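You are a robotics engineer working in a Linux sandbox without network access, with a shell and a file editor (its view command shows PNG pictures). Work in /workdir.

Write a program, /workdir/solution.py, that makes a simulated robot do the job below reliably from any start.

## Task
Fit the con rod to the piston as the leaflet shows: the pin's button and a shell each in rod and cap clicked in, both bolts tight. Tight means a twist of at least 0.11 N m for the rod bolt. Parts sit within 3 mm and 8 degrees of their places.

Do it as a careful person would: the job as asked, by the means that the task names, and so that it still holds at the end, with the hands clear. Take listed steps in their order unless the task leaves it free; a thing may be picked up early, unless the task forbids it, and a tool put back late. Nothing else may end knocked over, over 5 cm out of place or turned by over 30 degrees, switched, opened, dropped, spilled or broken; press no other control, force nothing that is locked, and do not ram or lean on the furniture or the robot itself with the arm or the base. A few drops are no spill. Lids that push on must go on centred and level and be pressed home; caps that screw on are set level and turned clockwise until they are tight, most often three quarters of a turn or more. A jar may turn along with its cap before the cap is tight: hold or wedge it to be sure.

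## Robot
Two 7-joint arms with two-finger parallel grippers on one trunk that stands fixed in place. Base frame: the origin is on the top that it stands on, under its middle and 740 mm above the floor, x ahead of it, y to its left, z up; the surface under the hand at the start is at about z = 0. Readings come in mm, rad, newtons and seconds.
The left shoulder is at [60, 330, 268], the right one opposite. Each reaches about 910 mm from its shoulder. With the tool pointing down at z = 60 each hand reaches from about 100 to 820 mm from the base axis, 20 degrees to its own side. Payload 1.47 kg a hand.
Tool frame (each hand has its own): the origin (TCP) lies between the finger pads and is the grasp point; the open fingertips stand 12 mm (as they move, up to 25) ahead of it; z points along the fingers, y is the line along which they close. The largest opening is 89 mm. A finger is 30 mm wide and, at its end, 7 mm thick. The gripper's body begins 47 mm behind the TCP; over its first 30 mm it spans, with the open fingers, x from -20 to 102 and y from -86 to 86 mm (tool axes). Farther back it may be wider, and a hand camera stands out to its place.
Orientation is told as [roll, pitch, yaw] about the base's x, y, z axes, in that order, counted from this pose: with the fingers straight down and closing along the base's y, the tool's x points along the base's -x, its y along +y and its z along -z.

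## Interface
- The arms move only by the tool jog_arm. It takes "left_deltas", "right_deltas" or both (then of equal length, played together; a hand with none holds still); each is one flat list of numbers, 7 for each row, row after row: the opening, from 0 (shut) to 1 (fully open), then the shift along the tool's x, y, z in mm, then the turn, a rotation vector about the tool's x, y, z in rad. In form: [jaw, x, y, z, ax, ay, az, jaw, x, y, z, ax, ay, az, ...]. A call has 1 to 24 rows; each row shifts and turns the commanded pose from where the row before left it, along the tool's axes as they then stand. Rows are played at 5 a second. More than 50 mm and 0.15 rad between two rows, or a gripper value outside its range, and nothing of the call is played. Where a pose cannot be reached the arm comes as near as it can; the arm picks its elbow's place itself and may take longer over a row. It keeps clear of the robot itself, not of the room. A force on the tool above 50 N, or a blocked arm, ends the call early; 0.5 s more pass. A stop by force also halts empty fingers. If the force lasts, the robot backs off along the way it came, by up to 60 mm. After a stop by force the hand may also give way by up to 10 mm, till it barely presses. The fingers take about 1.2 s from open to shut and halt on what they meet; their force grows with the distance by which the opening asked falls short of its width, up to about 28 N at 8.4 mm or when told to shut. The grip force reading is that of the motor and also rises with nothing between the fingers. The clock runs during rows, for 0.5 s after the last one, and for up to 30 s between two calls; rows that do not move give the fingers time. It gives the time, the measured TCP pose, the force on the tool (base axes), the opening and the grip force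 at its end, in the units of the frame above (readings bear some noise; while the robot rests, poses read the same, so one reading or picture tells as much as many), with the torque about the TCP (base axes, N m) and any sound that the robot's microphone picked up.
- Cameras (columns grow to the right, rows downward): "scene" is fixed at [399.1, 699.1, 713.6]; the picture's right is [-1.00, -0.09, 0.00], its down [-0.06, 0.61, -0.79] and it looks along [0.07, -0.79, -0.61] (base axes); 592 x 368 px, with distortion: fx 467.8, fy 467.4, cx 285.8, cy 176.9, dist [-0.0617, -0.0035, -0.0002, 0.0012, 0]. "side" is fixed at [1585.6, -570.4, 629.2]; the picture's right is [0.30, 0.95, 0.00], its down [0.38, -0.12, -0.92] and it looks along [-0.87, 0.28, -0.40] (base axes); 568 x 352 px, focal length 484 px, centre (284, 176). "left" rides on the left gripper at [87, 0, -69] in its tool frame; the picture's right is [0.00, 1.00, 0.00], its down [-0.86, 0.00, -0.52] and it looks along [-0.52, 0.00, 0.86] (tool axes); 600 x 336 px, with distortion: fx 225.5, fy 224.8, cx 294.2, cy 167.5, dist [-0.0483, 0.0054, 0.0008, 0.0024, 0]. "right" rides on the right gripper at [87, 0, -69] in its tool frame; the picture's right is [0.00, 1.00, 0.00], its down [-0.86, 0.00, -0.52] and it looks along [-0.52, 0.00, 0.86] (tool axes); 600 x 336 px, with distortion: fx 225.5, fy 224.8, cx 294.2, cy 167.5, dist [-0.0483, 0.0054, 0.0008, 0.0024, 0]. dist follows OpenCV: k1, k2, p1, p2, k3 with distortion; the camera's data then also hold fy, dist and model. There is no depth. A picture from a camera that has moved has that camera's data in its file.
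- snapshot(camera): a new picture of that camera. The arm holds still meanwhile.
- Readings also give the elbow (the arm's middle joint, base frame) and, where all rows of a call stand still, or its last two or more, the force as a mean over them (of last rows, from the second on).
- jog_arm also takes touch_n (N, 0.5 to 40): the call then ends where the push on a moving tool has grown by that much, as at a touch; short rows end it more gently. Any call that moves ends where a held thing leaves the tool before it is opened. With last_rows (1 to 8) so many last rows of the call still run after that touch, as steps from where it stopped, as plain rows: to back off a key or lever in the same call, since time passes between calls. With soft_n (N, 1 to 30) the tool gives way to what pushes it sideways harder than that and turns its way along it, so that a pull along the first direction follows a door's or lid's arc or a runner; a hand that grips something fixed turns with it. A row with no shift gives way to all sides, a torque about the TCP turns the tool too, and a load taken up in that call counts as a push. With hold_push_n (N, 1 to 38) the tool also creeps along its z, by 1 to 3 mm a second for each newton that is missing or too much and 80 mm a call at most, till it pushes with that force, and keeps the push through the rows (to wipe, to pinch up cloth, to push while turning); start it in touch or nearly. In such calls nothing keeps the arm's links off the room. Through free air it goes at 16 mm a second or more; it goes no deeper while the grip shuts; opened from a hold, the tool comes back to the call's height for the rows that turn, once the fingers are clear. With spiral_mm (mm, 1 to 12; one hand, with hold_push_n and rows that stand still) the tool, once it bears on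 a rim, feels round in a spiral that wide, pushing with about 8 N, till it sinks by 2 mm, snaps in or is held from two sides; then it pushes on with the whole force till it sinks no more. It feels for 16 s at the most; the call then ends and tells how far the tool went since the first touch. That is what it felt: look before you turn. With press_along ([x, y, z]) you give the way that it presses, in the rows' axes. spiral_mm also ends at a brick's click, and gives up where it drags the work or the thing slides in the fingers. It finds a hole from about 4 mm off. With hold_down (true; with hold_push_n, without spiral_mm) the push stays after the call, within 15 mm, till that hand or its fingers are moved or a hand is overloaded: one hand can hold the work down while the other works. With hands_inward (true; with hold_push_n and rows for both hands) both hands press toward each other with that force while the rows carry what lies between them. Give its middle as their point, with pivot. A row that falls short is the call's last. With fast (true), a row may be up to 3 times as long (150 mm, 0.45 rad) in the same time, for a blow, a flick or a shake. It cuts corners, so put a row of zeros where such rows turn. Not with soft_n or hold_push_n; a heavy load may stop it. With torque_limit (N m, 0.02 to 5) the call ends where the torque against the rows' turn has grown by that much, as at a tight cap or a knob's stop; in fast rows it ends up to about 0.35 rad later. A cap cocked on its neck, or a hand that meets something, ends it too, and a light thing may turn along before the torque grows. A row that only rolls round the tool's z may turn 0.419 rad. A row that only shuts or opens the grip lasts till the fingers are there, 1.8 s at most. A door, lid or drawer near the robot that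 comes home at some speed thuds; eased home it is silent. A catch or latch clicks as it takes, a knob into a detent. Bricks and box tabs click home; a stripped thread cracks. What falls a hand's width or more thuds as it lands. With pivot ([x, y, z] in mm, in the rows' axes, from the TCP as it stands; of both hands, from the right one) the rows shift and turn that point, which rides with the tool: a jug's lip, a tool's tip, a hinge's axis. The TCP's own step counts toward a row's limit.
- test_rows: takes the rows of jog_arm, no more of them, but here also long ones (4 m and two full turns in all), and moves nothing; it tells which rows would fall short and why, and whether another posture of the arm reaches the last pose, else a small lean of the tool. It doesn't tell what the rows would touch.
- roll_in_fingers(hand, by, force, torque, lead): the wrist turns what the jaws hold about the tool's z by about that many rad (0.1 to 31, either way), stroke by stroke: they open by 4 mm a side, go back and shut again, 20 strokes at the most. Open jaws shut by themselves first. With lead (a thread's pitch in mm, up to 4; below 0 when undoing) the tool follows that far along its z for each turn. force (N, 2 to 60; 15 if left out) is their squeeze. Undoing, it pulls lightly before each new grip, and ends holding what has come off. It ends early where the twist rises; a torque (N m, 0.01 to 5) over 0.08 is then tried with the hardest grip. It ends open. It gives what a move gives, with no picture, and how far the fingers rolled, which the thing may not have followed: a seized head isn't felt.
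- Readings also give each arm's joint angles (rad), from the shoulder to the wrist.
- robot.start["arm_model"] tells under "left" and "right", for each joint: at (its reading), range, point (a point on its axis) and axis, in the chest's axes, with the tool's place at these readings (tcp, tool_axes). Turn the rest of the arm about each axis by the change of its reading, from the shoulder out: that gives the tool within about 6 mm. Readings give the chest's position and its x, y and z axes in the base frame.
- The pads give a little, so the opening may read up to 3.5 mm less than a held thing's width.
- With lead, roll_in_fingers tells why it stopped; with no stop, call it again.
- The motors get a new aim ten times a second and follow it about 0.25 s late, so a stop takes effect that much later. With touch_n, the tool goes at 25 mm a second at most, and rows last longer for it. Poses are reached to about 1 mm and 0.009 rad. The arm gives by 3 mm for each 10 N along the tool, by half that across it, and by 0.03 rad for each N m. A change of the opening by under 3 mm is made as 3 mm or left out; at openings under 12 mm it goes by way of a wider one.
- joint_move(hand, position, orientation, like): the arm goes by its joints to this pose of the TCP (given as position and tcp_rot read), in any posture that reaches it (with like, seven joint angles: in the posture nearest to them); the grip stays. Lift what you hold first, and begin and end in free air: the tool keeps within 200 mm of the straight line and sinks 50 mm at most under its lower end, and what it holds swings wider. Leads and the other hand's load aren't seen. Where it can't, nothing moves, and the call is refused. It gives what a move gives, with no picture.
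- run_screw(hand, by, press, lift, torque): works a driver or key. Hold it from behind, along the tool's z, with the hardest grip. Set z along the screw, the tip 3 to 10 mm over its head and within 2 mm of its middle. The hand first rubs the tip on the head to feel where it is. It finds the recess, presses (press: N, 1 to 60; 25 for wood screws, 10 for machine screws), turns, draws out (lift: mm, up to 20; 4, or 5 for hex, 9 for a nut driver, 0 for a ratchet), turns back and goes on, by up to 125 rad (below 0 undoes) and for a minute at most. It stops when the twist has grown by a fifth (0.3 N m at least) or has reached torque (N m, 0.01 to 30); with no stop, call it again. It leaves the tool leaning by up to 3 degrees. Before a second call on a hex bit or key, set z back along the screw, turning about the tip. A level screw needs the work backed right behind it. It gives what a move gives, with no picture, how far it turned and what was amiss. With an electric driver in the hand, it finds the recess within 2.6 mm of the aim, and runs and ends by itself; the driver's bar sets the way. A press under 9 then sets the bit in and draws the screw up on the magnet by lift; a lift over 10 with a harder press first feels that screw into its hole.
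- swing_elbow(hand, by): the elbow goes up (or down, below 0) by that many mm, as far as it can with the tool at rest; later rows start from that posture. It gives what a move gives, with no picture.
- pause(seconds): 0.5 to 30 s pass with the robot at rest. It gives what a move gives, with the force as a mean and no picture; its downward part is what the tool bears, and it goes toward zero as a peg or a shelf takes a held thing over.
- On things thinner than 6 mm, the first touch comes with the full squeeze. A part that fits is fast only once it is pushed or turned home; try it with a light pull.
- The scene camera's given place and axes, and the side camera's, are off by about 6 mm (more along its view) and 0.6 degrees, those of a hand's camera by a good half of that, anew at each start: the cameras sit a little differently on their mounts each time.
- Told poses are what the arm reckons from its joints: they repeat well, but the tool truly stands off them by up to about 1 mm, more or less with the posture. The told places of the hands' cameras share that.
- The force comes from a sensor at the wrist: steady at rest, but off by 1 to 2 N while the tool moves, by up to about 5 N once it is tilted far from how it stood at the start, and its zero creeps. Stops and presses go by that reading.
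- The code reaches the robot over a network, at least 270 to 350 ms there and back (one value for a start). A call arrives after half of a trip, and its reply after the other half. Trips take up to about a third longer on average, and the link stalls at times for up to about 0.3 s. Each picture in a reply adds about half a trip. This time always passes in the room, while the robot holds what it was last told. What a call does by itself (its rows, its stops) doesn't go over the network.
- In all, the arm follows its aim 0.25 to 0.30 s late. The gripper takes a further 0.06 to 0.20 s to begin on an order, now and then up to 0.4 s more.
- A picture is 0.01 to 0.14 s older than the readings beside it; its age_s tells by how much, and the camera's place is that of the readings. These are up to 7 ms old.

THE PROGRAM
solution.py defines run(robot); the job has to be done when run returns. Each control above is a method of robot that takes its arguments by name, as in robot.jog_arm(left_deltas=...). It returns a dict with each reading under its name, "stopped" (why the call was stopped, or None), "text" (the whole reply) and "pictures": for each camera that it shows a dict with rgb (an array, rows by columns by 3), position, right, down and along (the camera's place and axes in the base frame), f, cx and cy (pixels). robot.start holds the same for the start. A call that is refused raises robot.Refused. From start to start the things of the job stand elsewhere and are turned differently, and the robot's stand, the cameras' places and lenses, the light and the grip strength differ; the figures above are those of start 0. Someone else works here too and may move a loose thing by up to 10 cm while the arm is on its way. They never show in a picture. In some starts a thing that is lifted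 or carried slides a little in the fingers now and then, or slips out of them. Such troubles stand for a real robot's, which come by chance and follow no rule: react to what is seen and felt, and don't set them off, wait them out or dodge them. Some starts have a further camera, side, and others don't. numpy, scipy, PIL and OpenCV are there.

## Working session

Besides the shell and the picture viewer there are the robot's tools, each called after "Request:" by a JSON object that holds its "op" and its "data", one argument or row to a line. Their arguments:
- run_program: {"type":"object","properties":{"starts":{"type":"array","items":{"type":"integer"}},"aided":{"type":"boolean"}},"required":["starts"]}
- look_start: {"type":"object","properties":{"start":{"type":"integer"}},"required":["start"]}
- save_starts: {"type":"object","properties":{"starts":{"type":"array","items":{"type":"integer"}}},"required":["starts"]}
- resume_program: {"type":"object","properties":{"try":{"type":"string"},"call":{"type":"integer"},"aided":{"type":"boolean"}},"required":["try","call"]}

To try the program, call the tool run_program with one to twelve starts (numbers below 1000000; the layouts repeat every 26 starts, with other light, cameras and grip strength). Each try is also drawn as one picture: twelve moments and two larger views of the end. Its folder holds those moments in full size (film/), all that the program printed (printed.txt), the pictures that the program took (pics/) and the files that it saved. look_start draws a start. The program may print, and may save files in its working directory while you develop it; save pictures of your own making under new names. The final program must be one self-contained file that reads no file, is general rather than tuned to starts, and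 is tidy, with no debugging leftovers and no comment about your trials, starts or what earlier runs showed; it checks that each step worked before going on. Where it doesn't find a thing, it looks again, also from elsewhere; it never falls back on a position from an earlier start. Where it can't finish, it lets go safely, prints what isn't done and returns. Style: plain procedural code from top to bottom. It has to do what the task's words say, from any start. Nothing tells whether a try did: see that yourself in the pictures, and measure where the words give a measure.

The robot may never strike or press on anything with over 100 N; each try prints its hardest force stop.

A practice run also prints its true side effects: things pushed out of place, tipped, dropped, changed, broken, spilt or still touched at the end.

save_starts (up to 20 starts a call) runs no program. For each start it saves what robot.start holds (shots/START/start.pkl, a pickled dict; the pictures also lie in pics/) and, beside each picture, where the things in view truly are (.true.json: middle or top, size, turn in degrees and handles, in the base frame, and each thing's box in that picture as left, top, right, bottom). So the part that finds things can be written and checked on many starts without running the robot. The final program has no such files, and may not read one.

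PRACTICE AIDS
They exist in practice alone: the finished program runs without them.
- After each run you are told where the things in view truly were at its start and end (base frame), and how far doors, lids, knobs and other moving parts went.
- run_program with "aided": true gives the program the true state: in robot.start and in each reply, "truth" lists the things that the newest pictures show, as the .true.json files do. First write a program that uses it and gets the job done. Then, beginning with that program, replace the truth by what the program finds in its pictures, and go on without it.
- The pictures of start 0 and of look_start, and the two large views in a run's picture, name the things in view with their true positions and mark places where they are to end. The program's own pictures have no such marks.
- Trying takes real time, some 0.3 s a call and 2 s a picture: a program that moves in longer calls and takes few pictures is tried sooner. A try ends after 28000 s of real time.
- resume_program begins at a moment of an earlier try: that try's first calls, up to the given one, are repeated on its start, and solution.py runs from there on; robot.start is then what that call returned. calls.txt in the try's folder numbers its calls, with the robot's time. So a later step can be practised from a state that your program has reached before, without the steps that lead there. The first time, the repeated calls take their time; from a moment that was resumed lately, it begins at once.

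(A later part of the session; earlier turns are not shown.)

```bash
cd /workdir; ls; wc -l src/*.py
```

```text
b.sh
base.py
dev.py
exp.py
exp_lib.py
pics
runs
shots
solution.py
src
start0
tools
v
  168 src/10_kin.py
  149 src/20_world.py
  238 src/30_motion.py
  260 src/40_fit.py
   84 src/45_shapes.py
   53 src/50_grasp.py
  136 src/55_look.py
  109 src/57_find.py
   19 src/70_job.py
 1216 total
```

```bash
cd /workdir; cat src/10_kin.py src/20_world.py
```

```text
import numpy as np
import cv2
from scipy.spatial.transform import Rotation
from scipy.spatial.distance import cdist
from scipy import ndimage

# ----------------------------------------------------------------------------------------------
# Geometry helpers. Poses are 4 x 4 matrices, lengths are in mm.
# ----------------------------------------------------------------------------------------------
EX, EY, EZ = np.eye(3)
DOWN = np.diag([-1.0, 1.0, -1.0])
HANDS = ("left", "right")
OTHER = {"left": "right", "right": "left"}
rad = np.radians
norm = np.linalg.norm


def unit(v):
    v = np.asarray(v, float)
    return v / np.maximum(norm(v, axis=-1, keepdims=True), 1e-12)


def rot(vector):
    return Rotation.from_rotvec(np.asarray(vector, float)).as_matrix()


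def rotvec(R):
    return Rotation.from_matrix(R).as_rotvec()


def frame(p=(0, 0, 0), R=None):
    T = np.eye(4)
    T[:3, 3] = p
    if R is not None:
        T[:3, :3] = R
    return T


def shift(x=0.0, y=0.0, z=0.0):
    return frame((x, y, z))


def turn(axis, angle):
    return frame(R=rot(unit(axis) * angle))


def inv(T):
    return frame(-T[:3, :3].T @ T[:3, 3], T[:3, :3].T)


def apply(T, points):
    return np.asarray(points, float) @ T[:3, :3].T + T[:3, 3]


def moved(T, offset):
    return frame(T[:3, 3] + offset, T[:3, :3])


def axes(z, y):
    """The rotation with this z axis whose y axis lies nearest to y."""
    z = unit(z)
    x = unit(np.cross(y, z))
    return np.stack([x, np.cross(z, x), z], axis=1)


def heading(angle):
    return np.array([np.cos(angle), np.sin(angle), 0.0])


def gap_between(A, B):
    return norm(A[:3, 3] - B[:3, 3]), norm(rotvec(A[:3, :3].T @ B[:3, :3]))


def blend(A, B, s):
    R = A[:3, :3] @ rot(s * rotvec(A[:3, :3].T @ B[:3, :3]))
    return frame((1 - s) * A[:3, 3] + s * B[:3, 3], R)


# ----------------------------------------------------------------------------------------------
# Arm kinematics. Joint vectors are in the right arm's sense; MIRROR converts the left arm's.
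# ----------------------------------------------------------------------------------------------
MIRROR = {"left": np.array([-1.0, 1, -1, 1, -1, 1, -1]), "right": np.ones(7)}
SHOULDER = {"left": np.array([60.0, 330, 268]), "right": np.array([60.0, -330, 268])}
UPPER_ARM = np.array([52.5, 0, 293.0])
FOREARM = np.array([-77.5, 0, 342.5])
WRIST = np.array([-76.0, 0, 246.8])
FLANGE_TO_TOOL = np.diag([-1.0, -1.0, 1.0])
Q_LOW = np.array([-3.054, -2.024, -3.054, -0.052, -3.054, -1.658, -3.054])
Q_HIGH = np.array([3.054, 2.059, 3.054, 3.159, 3.054, 3.106, 3.054])


def about(axis, angles):
    """Rotations about y (axis 1) or z (axis 2) for an array of angles."""
    c, s = np.cos(angles), np.sin(angles)
    R = np.zeros(np.shape(angles) + (3, 3))
    i, j = (2, 0) if axis == 1 else (0, 1)
    R[..., axis, axis] = 1
    R[..., i, i] = R[..., j, j] = c
    R[..., i, j], R[..., j, i] = -s, s
    return R


def links(hand, q):
    """Rotations and origins of the seven links for joint vectors q (n x 7); the last is the tool."""
    R, Rs = np.eye(3), []
    for i, axis in enumerate((2, 1, 2, 1, 2, 1, 2)):
        R = R @ about(axis, q[:, i])
        Rs.append(R)
    Rs[6] = Rs[6] @ FLANGE_TO_TOOL
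    shoulder = np.broadcast_to(SHOULDER[hand], (len(q), 3))
    elbow = shoulder + Rs[2] @ UPPER_ARM
    wrist = elbow + Rs[3] @ FOREARM
    return Rs, [shoulder, shoulder, shoulder, elbow, wrist, wrist, wrist + Rs[5] @ WRIST]


def tool_pose(hand, q):
    Rs, ps = links(hand, np.asarray(q)[None])
    return frame(ps[6][0], Rs[6][0])


def postures(hand, T, count=48):
    """All joint vectors that reach the tool pose T, sampled over the last joint."""
    q7 = np.linspace(Q_LOW[6] + 0.05, Q_HIGH[6] - 0.05, count)
    R6 = T[:3, :3] @ FLANGE_TO_TOOL @ about(2, -q7)
    reach = T[:3, 3] - R6 @ WRIST - SHOULDER[hand]
    a, b = norm(UPPER_ARM), norm(FOREARM)
    bend = (norm(reach, axis=1) ** 2 - a * a - b * b) / (2 * a * b)
    straight = np.arctan2(UPPER_ARM[0], UPPER_ARM[2]) - np.arctan2(FOREARM[0], FOREARM[2])
    q4 = straight + np.arccos(np.clip(bend, -1, 1))
    local = unit(UPPER_ARM + about(1, q4) @ FOREARM)
    lean = q4 - np.arctan2(local[:, 0], local[:, 2])
    w, y6 = unit(reach), R6[:, :, 1]
    along = np.sum(w * y6, axis=1)
    e1 = unit(y6 - along[:, None] * w)
    c = -along / np.tan(lean) / np.sqrt(np.maximum(1 - along ** 2, 1e-12))
    valid = (np.abs(bend) < 1) & (np.abs(c) < 1)
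    found = []
    for side in (1, -1):
        n = c[:, None] * e1 + side * np.sqrt(np.maximum(1 - c * c, 0))[:, None] * np.cross(w, e1)
        R3 = np.stack([n, np.cross(w, n), w], axis=2) @ about(1, lean - q4)
        R56 = np.swapaxes(R3 @ about(1, q4), 1, 2) @ R6
        q5 = np.arctan2(-R56[:, 0, 1], R56[:, 1, 1])
        q6 = np.arctan2(-R56[:, 2, 0], R56[:, 2, 2])
        for s in (1, -1):
            q1 = np.arctan2(s * R3[:, 1, 2], s * R3[:, 0, 2])
            q2 = s * np.arccos(np.clip(R3[:, 2, 2], -1, 1))
            q3 = np.arctan2(s * R3[:, 2, 1], -s * R3[:, 2, 0])
            found.append(np.stack([q1, q2, q3, q4, q5, q6, q7], axis=1)[valid])
    q = np.concatenate(found)
    return q[joint_room(q) > 0.03]


def joint_room(q):
    return np.minimum(q - Q_LOW, Q_HIGH - q).min(axis=-1)


def follow(hand, q, T):
    """Where the joints q (n x 7) go when the tool is led to a nearby pose T by the least motion."""
    for _ in range(3):
        Rs, ps = links(hand, q)
        spin = np.stack([Rs[i][:, :, a] for i, a in enumerate((2, 1, 2, 1, 2, 1, 2))], axis=1)
        arm = ps[6][:, None] - np.stack(ps, axis=1)
        J = np.swapaxes(np.concatenate([np.cross(spin, arm) / 300, spin], axis=2), 1, 2)
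        twist = 0.5 * np.cross(Rs[6], T[:3, :3][None], axis=1).sum(axis=2)
        error = np.concatenate([(T[:3, 3] - ps[6]) / 300, twist], axis=1)
        step = np.linalg.solve(J @ np.swapaxes(J, 1, 2) + 1e-4 * np.eye(6), error[:, :, None])
        q = q + (np.swapaxes(J, 1, 2) @ step)[:, :, 0]
    return q, norm(error, axis=1) < 0.004


# ----------------------------------------------------------------------------------------------
# What the arms must keep clear of. An obstacle is an upright rounded box: (pose, half size, radius).
# ----------------------------------------------------------------------------------------------
S = {}  # everything that is known about the robot and the bench during a run


def block(T, low, high):
    low, high = np.array(low, float), np.array(high, float)
    return T @ frame((low + high) / 2), np.abs(high - low) / 2, 0.0


def drum(T, radius, low, high):
    return T @ shift(z=(low + high) / 2), np.array([0, 0, (high - low) / 2]), float(radius)


def robot_obstacles():
    world, mast = np.eye(4), shift(-8, 0, 100) @ turn(EY, rad(-13))
    found = {"mast": [drum(world, 46, 0, 48), drum(world, 36, 48, 88), block(world, (-92, -24, 84), (72, 24, 110)),
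                      drum(mast, 22, 0, 900), block(mast, (-60, -90, 640), (70, 90, 900))]}
    for hand in HANDS:
        foot = frame(SHOULDER[hand] * [1, 1, 0])
        found[hand + " pedestal"] = [drum(foot, 65, 0, 14), drum(foot, 47, 0, 215), block(foot, (-95, -15, 20), (0, 15, 60))]
    return found


def bench_obstacles(F):
    """The fixture and what is fixed to the bench with it; F is the fixture's pose."""
    posts = [block(F, (-96, -57, 0), (96, 57, 11))] + [drum(F @ shift(s * 82, t * 43), 7, 0, 18) for s in (-1, 1) for t in (-1, 1)]
    for s in (-1, 1):
        posts += [block(F, (s * 56.5, -16, 0), (s * 71, 16, 171)), block(F, (s * 29.5, -16, 163), (s * 60, 16, 171)),
                  block(F, (s * 34, -16, 171), (s * 72, 16, 185))]
    piston = [drum(F, 50, 0, 22), drum(F, 42, 0, 35), block(F, (-30, -33, 0), (30, 42, 72)),
              block(F, (-42, -32, 0), (-25, 32, 78)), block(F, (25, -32, 0), (42, 32, 78))]
    holders = [block(F, (164, -94, 0), (196, -66, 21)), block(F, (180, 36, 0), (320, 64, 3)),
               drum(F @ shift(198, 50), 10, 0, 18), drum(F @ shift(250, 50), 9, 0, 36), drum(F @ shift(302, 50), 9, 0, 36),
               block(F, (-432, 32, 0), (-277, 48, 14))]
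    return {"posts": posts, "piston": piston, "holders": holders, "wall": [block(F, (-1500, 535, -10), (1500, 700, 1500))],
            "cartons": [block(F, (355, 360, 0), (900, 535, 75))]}


def distances(points, obstacles):
    """Signed distance from each point (... x 3) to the nearest of the obstacles."""
    flat = points.reshape(-1, 3).astype(np.float32)
    nearest = np.full(len(flat), 200.0, np.float32)
    low, high = flat.min(axis=0), flat.max(axis=0)
    for T, half, radius in obstacles:
        span = np.abs(T[:3, :3]) @ (half + [radius, radius, 0]) + 110
        if np.any(T[:3, 3] - span > high) or np.any(T[:3, 3] + span < low):
            continue
        x, y, z = np.abs(T[:3, :3].T.astype(np.float32) @ (flat - T[:3, 3].astype(np.float32)).T) - half[:, None].astype(np.float32)
        side = np.hypot(np.maximum(x, 0), np.maximum(y, 0)) + np.minimum(np.maximum(x, y), 0) - radius
        nearest = np.minimum(nearest, np.hypot(np.maximum(side, 0), np.maximum(z, 0)) + np.minimum(np.maximum(side, z), 0))
    return nearest.reshape(points.shape[:-1])


def obstacles(skip=()):
    return [solid for name, solids in S["obstacles"].items() if name not in skip for solid in solids]


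def tip(gap):
    """How far the fingertips stand ahead of the TCP at this opening."""
    return -30 + np.sqrt(55.0 ** 2 - (gap / 2 - 8.9) ** 2)


def gripper_balls(gap):
    """Balls (x, y, z, radius) in the tool frame that cover the gripper and its camera."""
    y, z = gap / 2, tip(gap)
    elbow = np.array([np.interp(gap, (0, 24, 89), (39, 49, 73)), np.interp(gap, (0, 24, 89), (-45, -50, -68))])
    joint = np.array([y + 11, z - 46])
    balls = []
    for s in (-1, 1):
        balls += [(x, s * (y + 3.2), z - d, 3.2) for x in (-12, -4, 4, 12) for d in (3, 10, 18, 26, 35)]
        balls += [(x, s * (y + 8), z - d, 4) for x in (-6, 6) for d in (14, 23, 32)]
        balls += [(x, s * joint[0], joint[1], 8) for x in (-8, 8)]
        balls += [(0, s * p[0], p[1], 10) for p in (elbow, (2 * elbow + joint) / 3, (elbow + 2 * joint) / 3)]
        balls += [(x, s * 38, -60, 17) for x in (-5, 15)] + [(4, s * 27, -88, 31), (2, s * 18, -122, 37)]
        balls += [(-44, s * 9, d, 16) for d in (-92, -112)] + [(x, s * 7, d, 15) for x, d in ((88, -88), (96, -79))]
    balls += [(5, s * 12, -70, 26) for s in (-1, 1)]
    return np.array(balls + [(48, 0, -114, 10), (66, 0, -102, 10), (0, 0, -160, 41)], float)


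ARM_BALLS = np.array([(0, 0, 0, -10, 54), (0, 0, 62, 0, 54), (1, 0, 55, 75, 56), (1, 0, 5, 135, 56), (2, 15, 0, 220, 54),
                      (3, 0, 40, 0, 56), (3, 0, -40, 0, 56), (3, -50, 0, 40, 58), (3, -77, 0, 105, 48), (3, -77, 0, 165, 45),
                      (4, 0, 0, -115, 46), (4, 0, 0, -60, 52), (5, 0, 22, 0, 46), (5, 0, -22, 0, 46), (5, -40, 0, 5, 46),
                      (5, -76, 0, 0, 44), (5, -76, 0, 45, 41)], float)


def arm_balls(hand, q):
    """Centres of the balls that cover the arm at joint vectors q, and the tool's rotations and places."""
    Rs, ps = links(hand, q)
    side = np.array([1, MIRROR[hand][0], 1])
    return np.stack([ps[int(b[0])] + Rs[int(b[0])] @ (b[1:4] * side) for b in ARM_BALLS], axis=1), Rs[6], ps[6]


def whole_arm(hand):
    """Balls that cover an arm as it stands, with its gripper and what that holds."""
    centres, R, p = arm_balls(hand, joints(hand)[None])
    tool = tool_balls(hand)
    return np.concatenate([np.c_[centres[0], ARM_BALLS[:, 4]], np.c_[tool[:, :3] @ R[0].T + p[0], tool[:, 3]]])


def tool_balls(hand):
    """A coarse cover of the gripper as it is, with its load."""
    balls = gripper_balls(reading(hand, "finger_gap"))
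    fingers = [(0, s * (reading(hand, "finger_gap") / 2 + 4), z, 19) for s in (-1, 1) for z in (12, -12)]
    return np.concatenate([balls[balls[:, 3] >= 10], fingers, S["load"][hand]])


def apart(centres, radii, balls):
    """Least gap between sets of balls (n x m x 3, m) and other balls (k x 4), for each of the n sets."""
    gaps = cdist(centres.reshape(-1, 3), balls[:, :3]) - balls[:, 3]
    return (gaps.min(axis=1).reshape(centres.shape[:2]) - radii).min(axis=1)


def arm_room(hand, q, other=None):
    """Clearance of the links at joint vectors q from the bench, the rest of the robot and each other."""
    centres, R, p = arm_balls(hand, q)
    radii = ARM_BALLS[:, 4]
    room = np.minimum(distances(centres, obstacles([hand + " pedestal"])), centres[:, :, 2]) - radii
    room[:, :2] += 30
    own = distances(centres[:, 7:], S["obstacles"][hand + " pedestal"]) - radii[7:]
    hand_balls = np.array([(0, 0, 0, 35), (0, 25, -70, 42), (0, -25, -70, 42), (0, 0, -130, 50), (92, 0, -83, 24)], float)
    far = np.concatenate([centres[:, 10:], p[:, None] + hand_balls[:, :3] @ np.swapaxes(R, 1, 2)], axis=1)
    gaps = norm(far[:, :, None] - centres[:, None, :12], axis=3) - np.r_[radii[10:], hand_balls[:, 3]][:, None] - radii[:12]
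    folded = np.minimum(gaps[:, :, :4].min(axis=(1, 2)), gaps[:, 7:, 4:].min(axis=(1, 2))) + 8
    room = np.minimum(np.minimum(room.min(axis=1), own.min(axis=1)), folded)
    if other is None:
        return room
    return np.minimum(room, apart(np.concatenate([centres, far[:, 7:]], axis=1), np.r_[radii, hand_balls[:, 3] + 22], other))


def tool_room(poses, balls, skip=(), other=None):
    """Clearance of balls that ride on the tool at these poses: from obstacles, and from the bench top."""
    poses = np.asarray(poses)
    centres = poses[:, None, :3, 3] + balls[:, :3] @ np.swapaxes(poses[:, :3, :3], 1, 2)
    room = (distances(centres, obstacles(skip)) - balls[:, 3]).min(axis=1)
    if other is not None:
        room = np.minimum(room, apart(centres, balls[:, 3], other))
    return room, (centres[:, :, 2] - balls[:, 3]).min(axis=1)


def reading(hand, name):
    return S["reply"][hand + "_" + name]


def joints(hand):
    return np.array(reading(hand, "joint angles")) * MIRROR[hand]
```

```bash
cd /workdir; cat src/30_motion.py
```

```text
# ----------------------------------------------------------------------------------------------
# Moving the arms
# ----------------------------------------------------------------------------------------------
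FULL_GAP = 89.0
RANDOM = np.random.default_rng(0)


class Trouble(Exception):
    """A step did not work and has to be looked at again."""


def pose(hand):
    return frame(reading(hand, "position"), Rotation.from_euler("xyz", reading(hand, "tcp_rot")).as_matrix() @ DOWN)


def force(hand):
    return np.array(reading(hand, "contact_force"))


def call(name, **given):
    S["reply"] = getattr(S["robot"], name)(**given)
    return S["reply"]


def rest(seconds=0.5):
    call("pause", seconds=seconds)


def commanded(hand):
    """The pose that the hand was last told, or the measured one if a stop has changed that."""
    aim, now = S["aim"][hand], pose(hand)
    off, askew = gap_between(aim, now)
    return frame(aim[:3, 3] if off < 1.0 else now[:3, 3], aim[:3, :3] if askew < 0.011 else now[:3, :3])


def rows_between(hand, A, B, step, twist=0.12):
    distance, angle = gap_between(A, B)
    count = max(1, int(np.ceil(max(distance / step, angle / twist))))
    stations = [blend(A, B, s) for s in np.linspace(0, 1, count + 1)]
    steps = [inv(a) @ b for a, b in zip(stations, stations[1:])]
    return [np.r_[S["jaw"][hand], D[:3, 3], rotvec(D[:3, :3])] for D in steps]


def play(hand, rows, **options):
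    """Plays rows and tells why they stopped, or None."""
    for first in range(0, len(rows), 24):
        stopped = call("jog_arm", **{hand + "_deltas": np.ravel(rows[first:first + 24]).tolist()}, **options)["stopped"]
        if stopped:
            S["aim"][hand] = pose(hand)
            return stopped
    return None


def line(hand, *poses, step=20.0, **options):
    """Leads the tool straight through the poses and tells why it stopped, or None."""
    path = [commanded(hand), *poses]
    S["aim"][hand] = poses[-1]
    return play(hand, [row for A, B in zip(path, path[1:]) for row in rows_between(hand, A, B, step)], **options)


def glide(hand, *poses, step=20.0):
    """A straight move through free air, which has to arrive."""
    stopped = line(hand, *poses, step=step)
    if not stopped and gap_between(pose(hand), poses[-1])[0] > 1.5:
        stopped = line(hand, poses[-1], step=step)
    if stopped or gap_between(pose(hand), poses[-1])[0] > 4:
        raise Trouble(f"the {hand} hand did not arrive ({stopped})")


def settle(hand, T, point=(0, 0, 0)):
    """Trims the hand's place until a point that rides on it stands where the pose T puts it."""
    for _ in range(2):
        error = apply(T, point) - apply(pose(hand), point)
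        if not 0.35 < norm(error) < 4:
            return
        play(hand, [np.r_[S["jaw"][hand], error @ T[:3, :3], 0, 0, 0]])


def set_gap(hand, gap):
    """Drives the fingers to an opening and gives the opening that they came to."""
    S["jaw"][hand] = float(np.clip(gap / FULL_GAP, 0, 1))
    play(hand, [np.r_[S["jaw"][hand], np.zeros(6)]] * 2)
    return reading(hand, "finger_gap")


def dense(poses, step, twist):
    found = [poses[0]]
    for A, B in zip(poses, poses[1:]):
        distance, angle = gap_between(A, B)
        count = max(1, int(np.ceil(max(distance / step, angle / twist))))
        found += [blend(A, B, s) for s in np.linspace(0, 1, count + 1)[1:]]
    return found


def course(hand, poses, start=None):
    """Costs and postures at the first pose from which the arm can lead the tool through all of them, best first."""
    other = S["parked"][OTHER[hand]]
    first = q = postures(hand, poses[0], 72) if start is None else start[None]
    cost = np.zeros(len(q))
    for T in dense(poses, 45, 0.25):
        if not len(q):
            break
        q, arrived = follow(hand, q, T)
        room, free = arm_room(hand, q, other), joint_room(q)
        strain = (2 * np.maximum(1 - room / 40, 0) ** 2 + 2 * np.maximum(1 - free / 0.45, 0) ** 2
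                  + 3 * np.maximum(1.0 - q[:, 3], 0) + 3 * np.maximum(0.35 - np.abs(np.sin(q[:, 5])), 0)
                  + np.maximum(1 - (links(hand, q)[1][3][:, 2] - 200) / 250, 0))
        good = arrived & (room > 0) & (free > 0.06)
        first, q, cost = first[good], q[good], np.maximum(cost, strain)[good]
    cost = cost + 0.04 * np.abs(first - joints(hand)).sum(axis=1) + max((SHOULDER[hand][1] - poses[0][1, 3]) / SHOULDER[hand][1] - 1, 0)
    order = np.argsort(cost)
    return cost[order], first[order]


def joint_path(hand, goal):
    """Joint vectors that lead from where the arm stands to the goal with room to spare, or None."""
    other, balls = whole_arm(OTHER[hand]), tool_balls(hand)

    def rooms(q):
        Rs, ps = links(hand, q)
        poses = np.tile(np.eye(4), (len(q), 1, 1))
        poses[:, :3, :3], poses[:, :3, 3] = Rs[6], ps[6]
        room, height = tool_room(poses, balls, other=other)
        return arm_room(hand, q, other), np.minimum(room, height - S["unknown height"]), ps[6]

    ends = np.array([joints(hand), goal])
    arm_ends, tool_ends, places = rooms(ends)

    def reach(a, b):
        """The share of the way from a to b that is free."""
        shares = np.linspace(0, 1, int(np.abs(b - a).max() / 0.035) + 2)
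        q = a + shares[:, None] * (b - a)
        arm, tool, place = rooms(q)
        bad = arm < np.minimum((arm_ends - 1 + 10 * np.abs(q[:, None] - ends).max(axis=2)).min(axis=1), 12)
        bad |= tool < np.minimum((tool_ends - 2 + 0.2 * cdist(place, places)).min(axis=1), 35)
        return shares[max(bad.argmax() - 3, 0)] if bad.any() else 1.0

    trees = [[[q]] for q in ends]
    for tree in trees:
        for _ in range(4):
            q = tree[-1][-1]
            raised, arrived = follow(hand, q[None], moved(tool_pose(hand, q), 60 * EZ))
            if arrived[0] and joint_room(raised[0]) > 0.03 and reach(q, raised[0]) == 1:
                tree.append(tree[-1] + [raised[0]])
    path = next((a + b[::-1] for a in trees[0] for b in trees[1] if reach(a[-1], b[-1]) == 1), None)
    for attempt in range(500):
        if path:
            break
        aim = ends[0] + RANDOM.uniform() * (ends[1] - ends[0]) + RANDOM.normal(size=7) * (0.5 + attempt / 200)
        aim, grown = np.clip(aim, Q_LOW + 0.1, Q_HIGH - 0.1), {}
        for side in (attempt % 2, 1 - attempt % 2):
            branch = min(trees[side], key=lambda b: norm(b[-1] - aim))
            share = reach(branch[-1], aim)
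            if share == 0:
                break
            aim = branch[-1] + share * (aim - branch[-1])
            grown[side] = branch + [aim]
            trees[side].append(grown[side])
        if len(grown) == 2 and share == 1:
            path = grown[0] + grown[1][-2::-1]
    short = path and [path[0]]
    while path and len(path) > 1:
        path = path[next(i for i in range(len(path) - 1, 0, -1) if i == 1 or reach(path[0], path[i]) == 1):]
        short.append(path[0])
    return short


def euler(T):
    R = T[:3, :3] @ DOWN
    yaw = np.arctan2(R[1, 0], R[0, 0])
    R = rot(-yaw * EZ) @ R
    return [float(a) for a in (np.arctan2(-R[1, 2], R[1, 1]), np.arctan2(-R[2, 0], R[0, 0]), yaw)]


def swing(hand, a, b, depth=0):
    """One straight stretch in joint space, in pieces that the robot takes as they are."""
    places = links(hand, a + np.linspace(0, 1, 9)[:, None] * (b - a))[1][6]
    bulge = norm(places - np.linspace(places[0], places[-1], 9), axis=1).max()
    if np.abs(b - a).max() < 2.0 and bulge < 110 and places[:, 2].min() > min(places[0, 2], places[-1, 2]) - 25:
        T = tool_pose(hand, b)
        try:
            stopped = call("joint_move", hand=hand, position=T[:3, 3].tolist(), orientation=euler(T), like=(b * MIRROR[hand]).tolist())["stopped"]
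            S["aim"][hand] = T
            if stopped:
                raise Trouble(f"the {hand} arm was stopped on its way ({stopped})")
            return np.abs(joints(hand) - b).max() < 0.45
        except S["robot"].Refused:
            if depth >= 2:
                return False
    return swing(hand, a, (a + b) / 2, depth + 1) and swing(hand, (a + b) / 2, b, depth + 1)


def go(hand, choices):
    """Takes the arm through free air to the first of these postures that it finds a way to."""
    for goal in choices[:12:3]:
        path = joint_path(hand, goal)
        if path and all(swing(hand, a, b) for a, b in zip(path, path[1:]) if np.abs(b - a).max() > 0.004):
            return
    raise Trouble(f"the {hand} arm found no way")


def arm_cover(hand, q):
    """Balls that cover an arm and its open gripper in a posture."""
    centres, R, p = arm_balls(hand, q[None])
    tool = np.array([(0, s * 45, -25, 50) for s in (-1, 1)] + [(0, 0, -110, 65), (90, 0, -83, 28)], float)
    return np.concatenate([np.c_[centres[0], ARM_BALLS[:, 4]], np.c_[tool[:, :3] @ R[0].T + p[0], tool[:, 3]]])


def choose_parking():
    """For each arm a posture in which it keeps out of the other's way."""
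    S["parked"] = {hand: arm_cover(hand, joints(hand))[:2] for hand in HANDS}
    S["parking"] = {}
    busy = np.array([S["F"][:2, 3], (300, 0)])
    for hand in HANDS:
        found = []
        for angle in rad(np.arange(-150, 151, 30)):
            T = frame(SHOULDER[hand] + 260 * heading(angle) + 170 * EZ, rot(angle * EZ) @ DOWN)
            if tool_room([T], gripper_balls(FULL_GAP))[0][0] > 30:
                cost, q = course(hand, [T])
                found += [(c + 4 * np.exp(-cdist(arm_cover(hand, p)[4:, :2], busy) / 250).mean(axis=0).sum(), p) for c, p in zip(cost[:8], q)]
        S["parking"][hand] = np.array([p for _, p in sorted(found, key=lambda entry: entry[0])])
    S["parked"] = {hand: arm_cover(hand, S["parking"][hand][0]) for hand in HANDS}


def park(hand):
    if np.abs(joints(hand) - S["parking"][hand][0]).max() > 0.3:
        go(hand, S["parking"][hand])


def take_up(option):
    """Brings a hand to the first pose of an option, with the other arm out of the way."""
    hand = option["hand"]
    if not len(S["load"][OTHER[hand]]):
        park(OTHER[hand])
    go(hand, option["postures"])
    return hand
```

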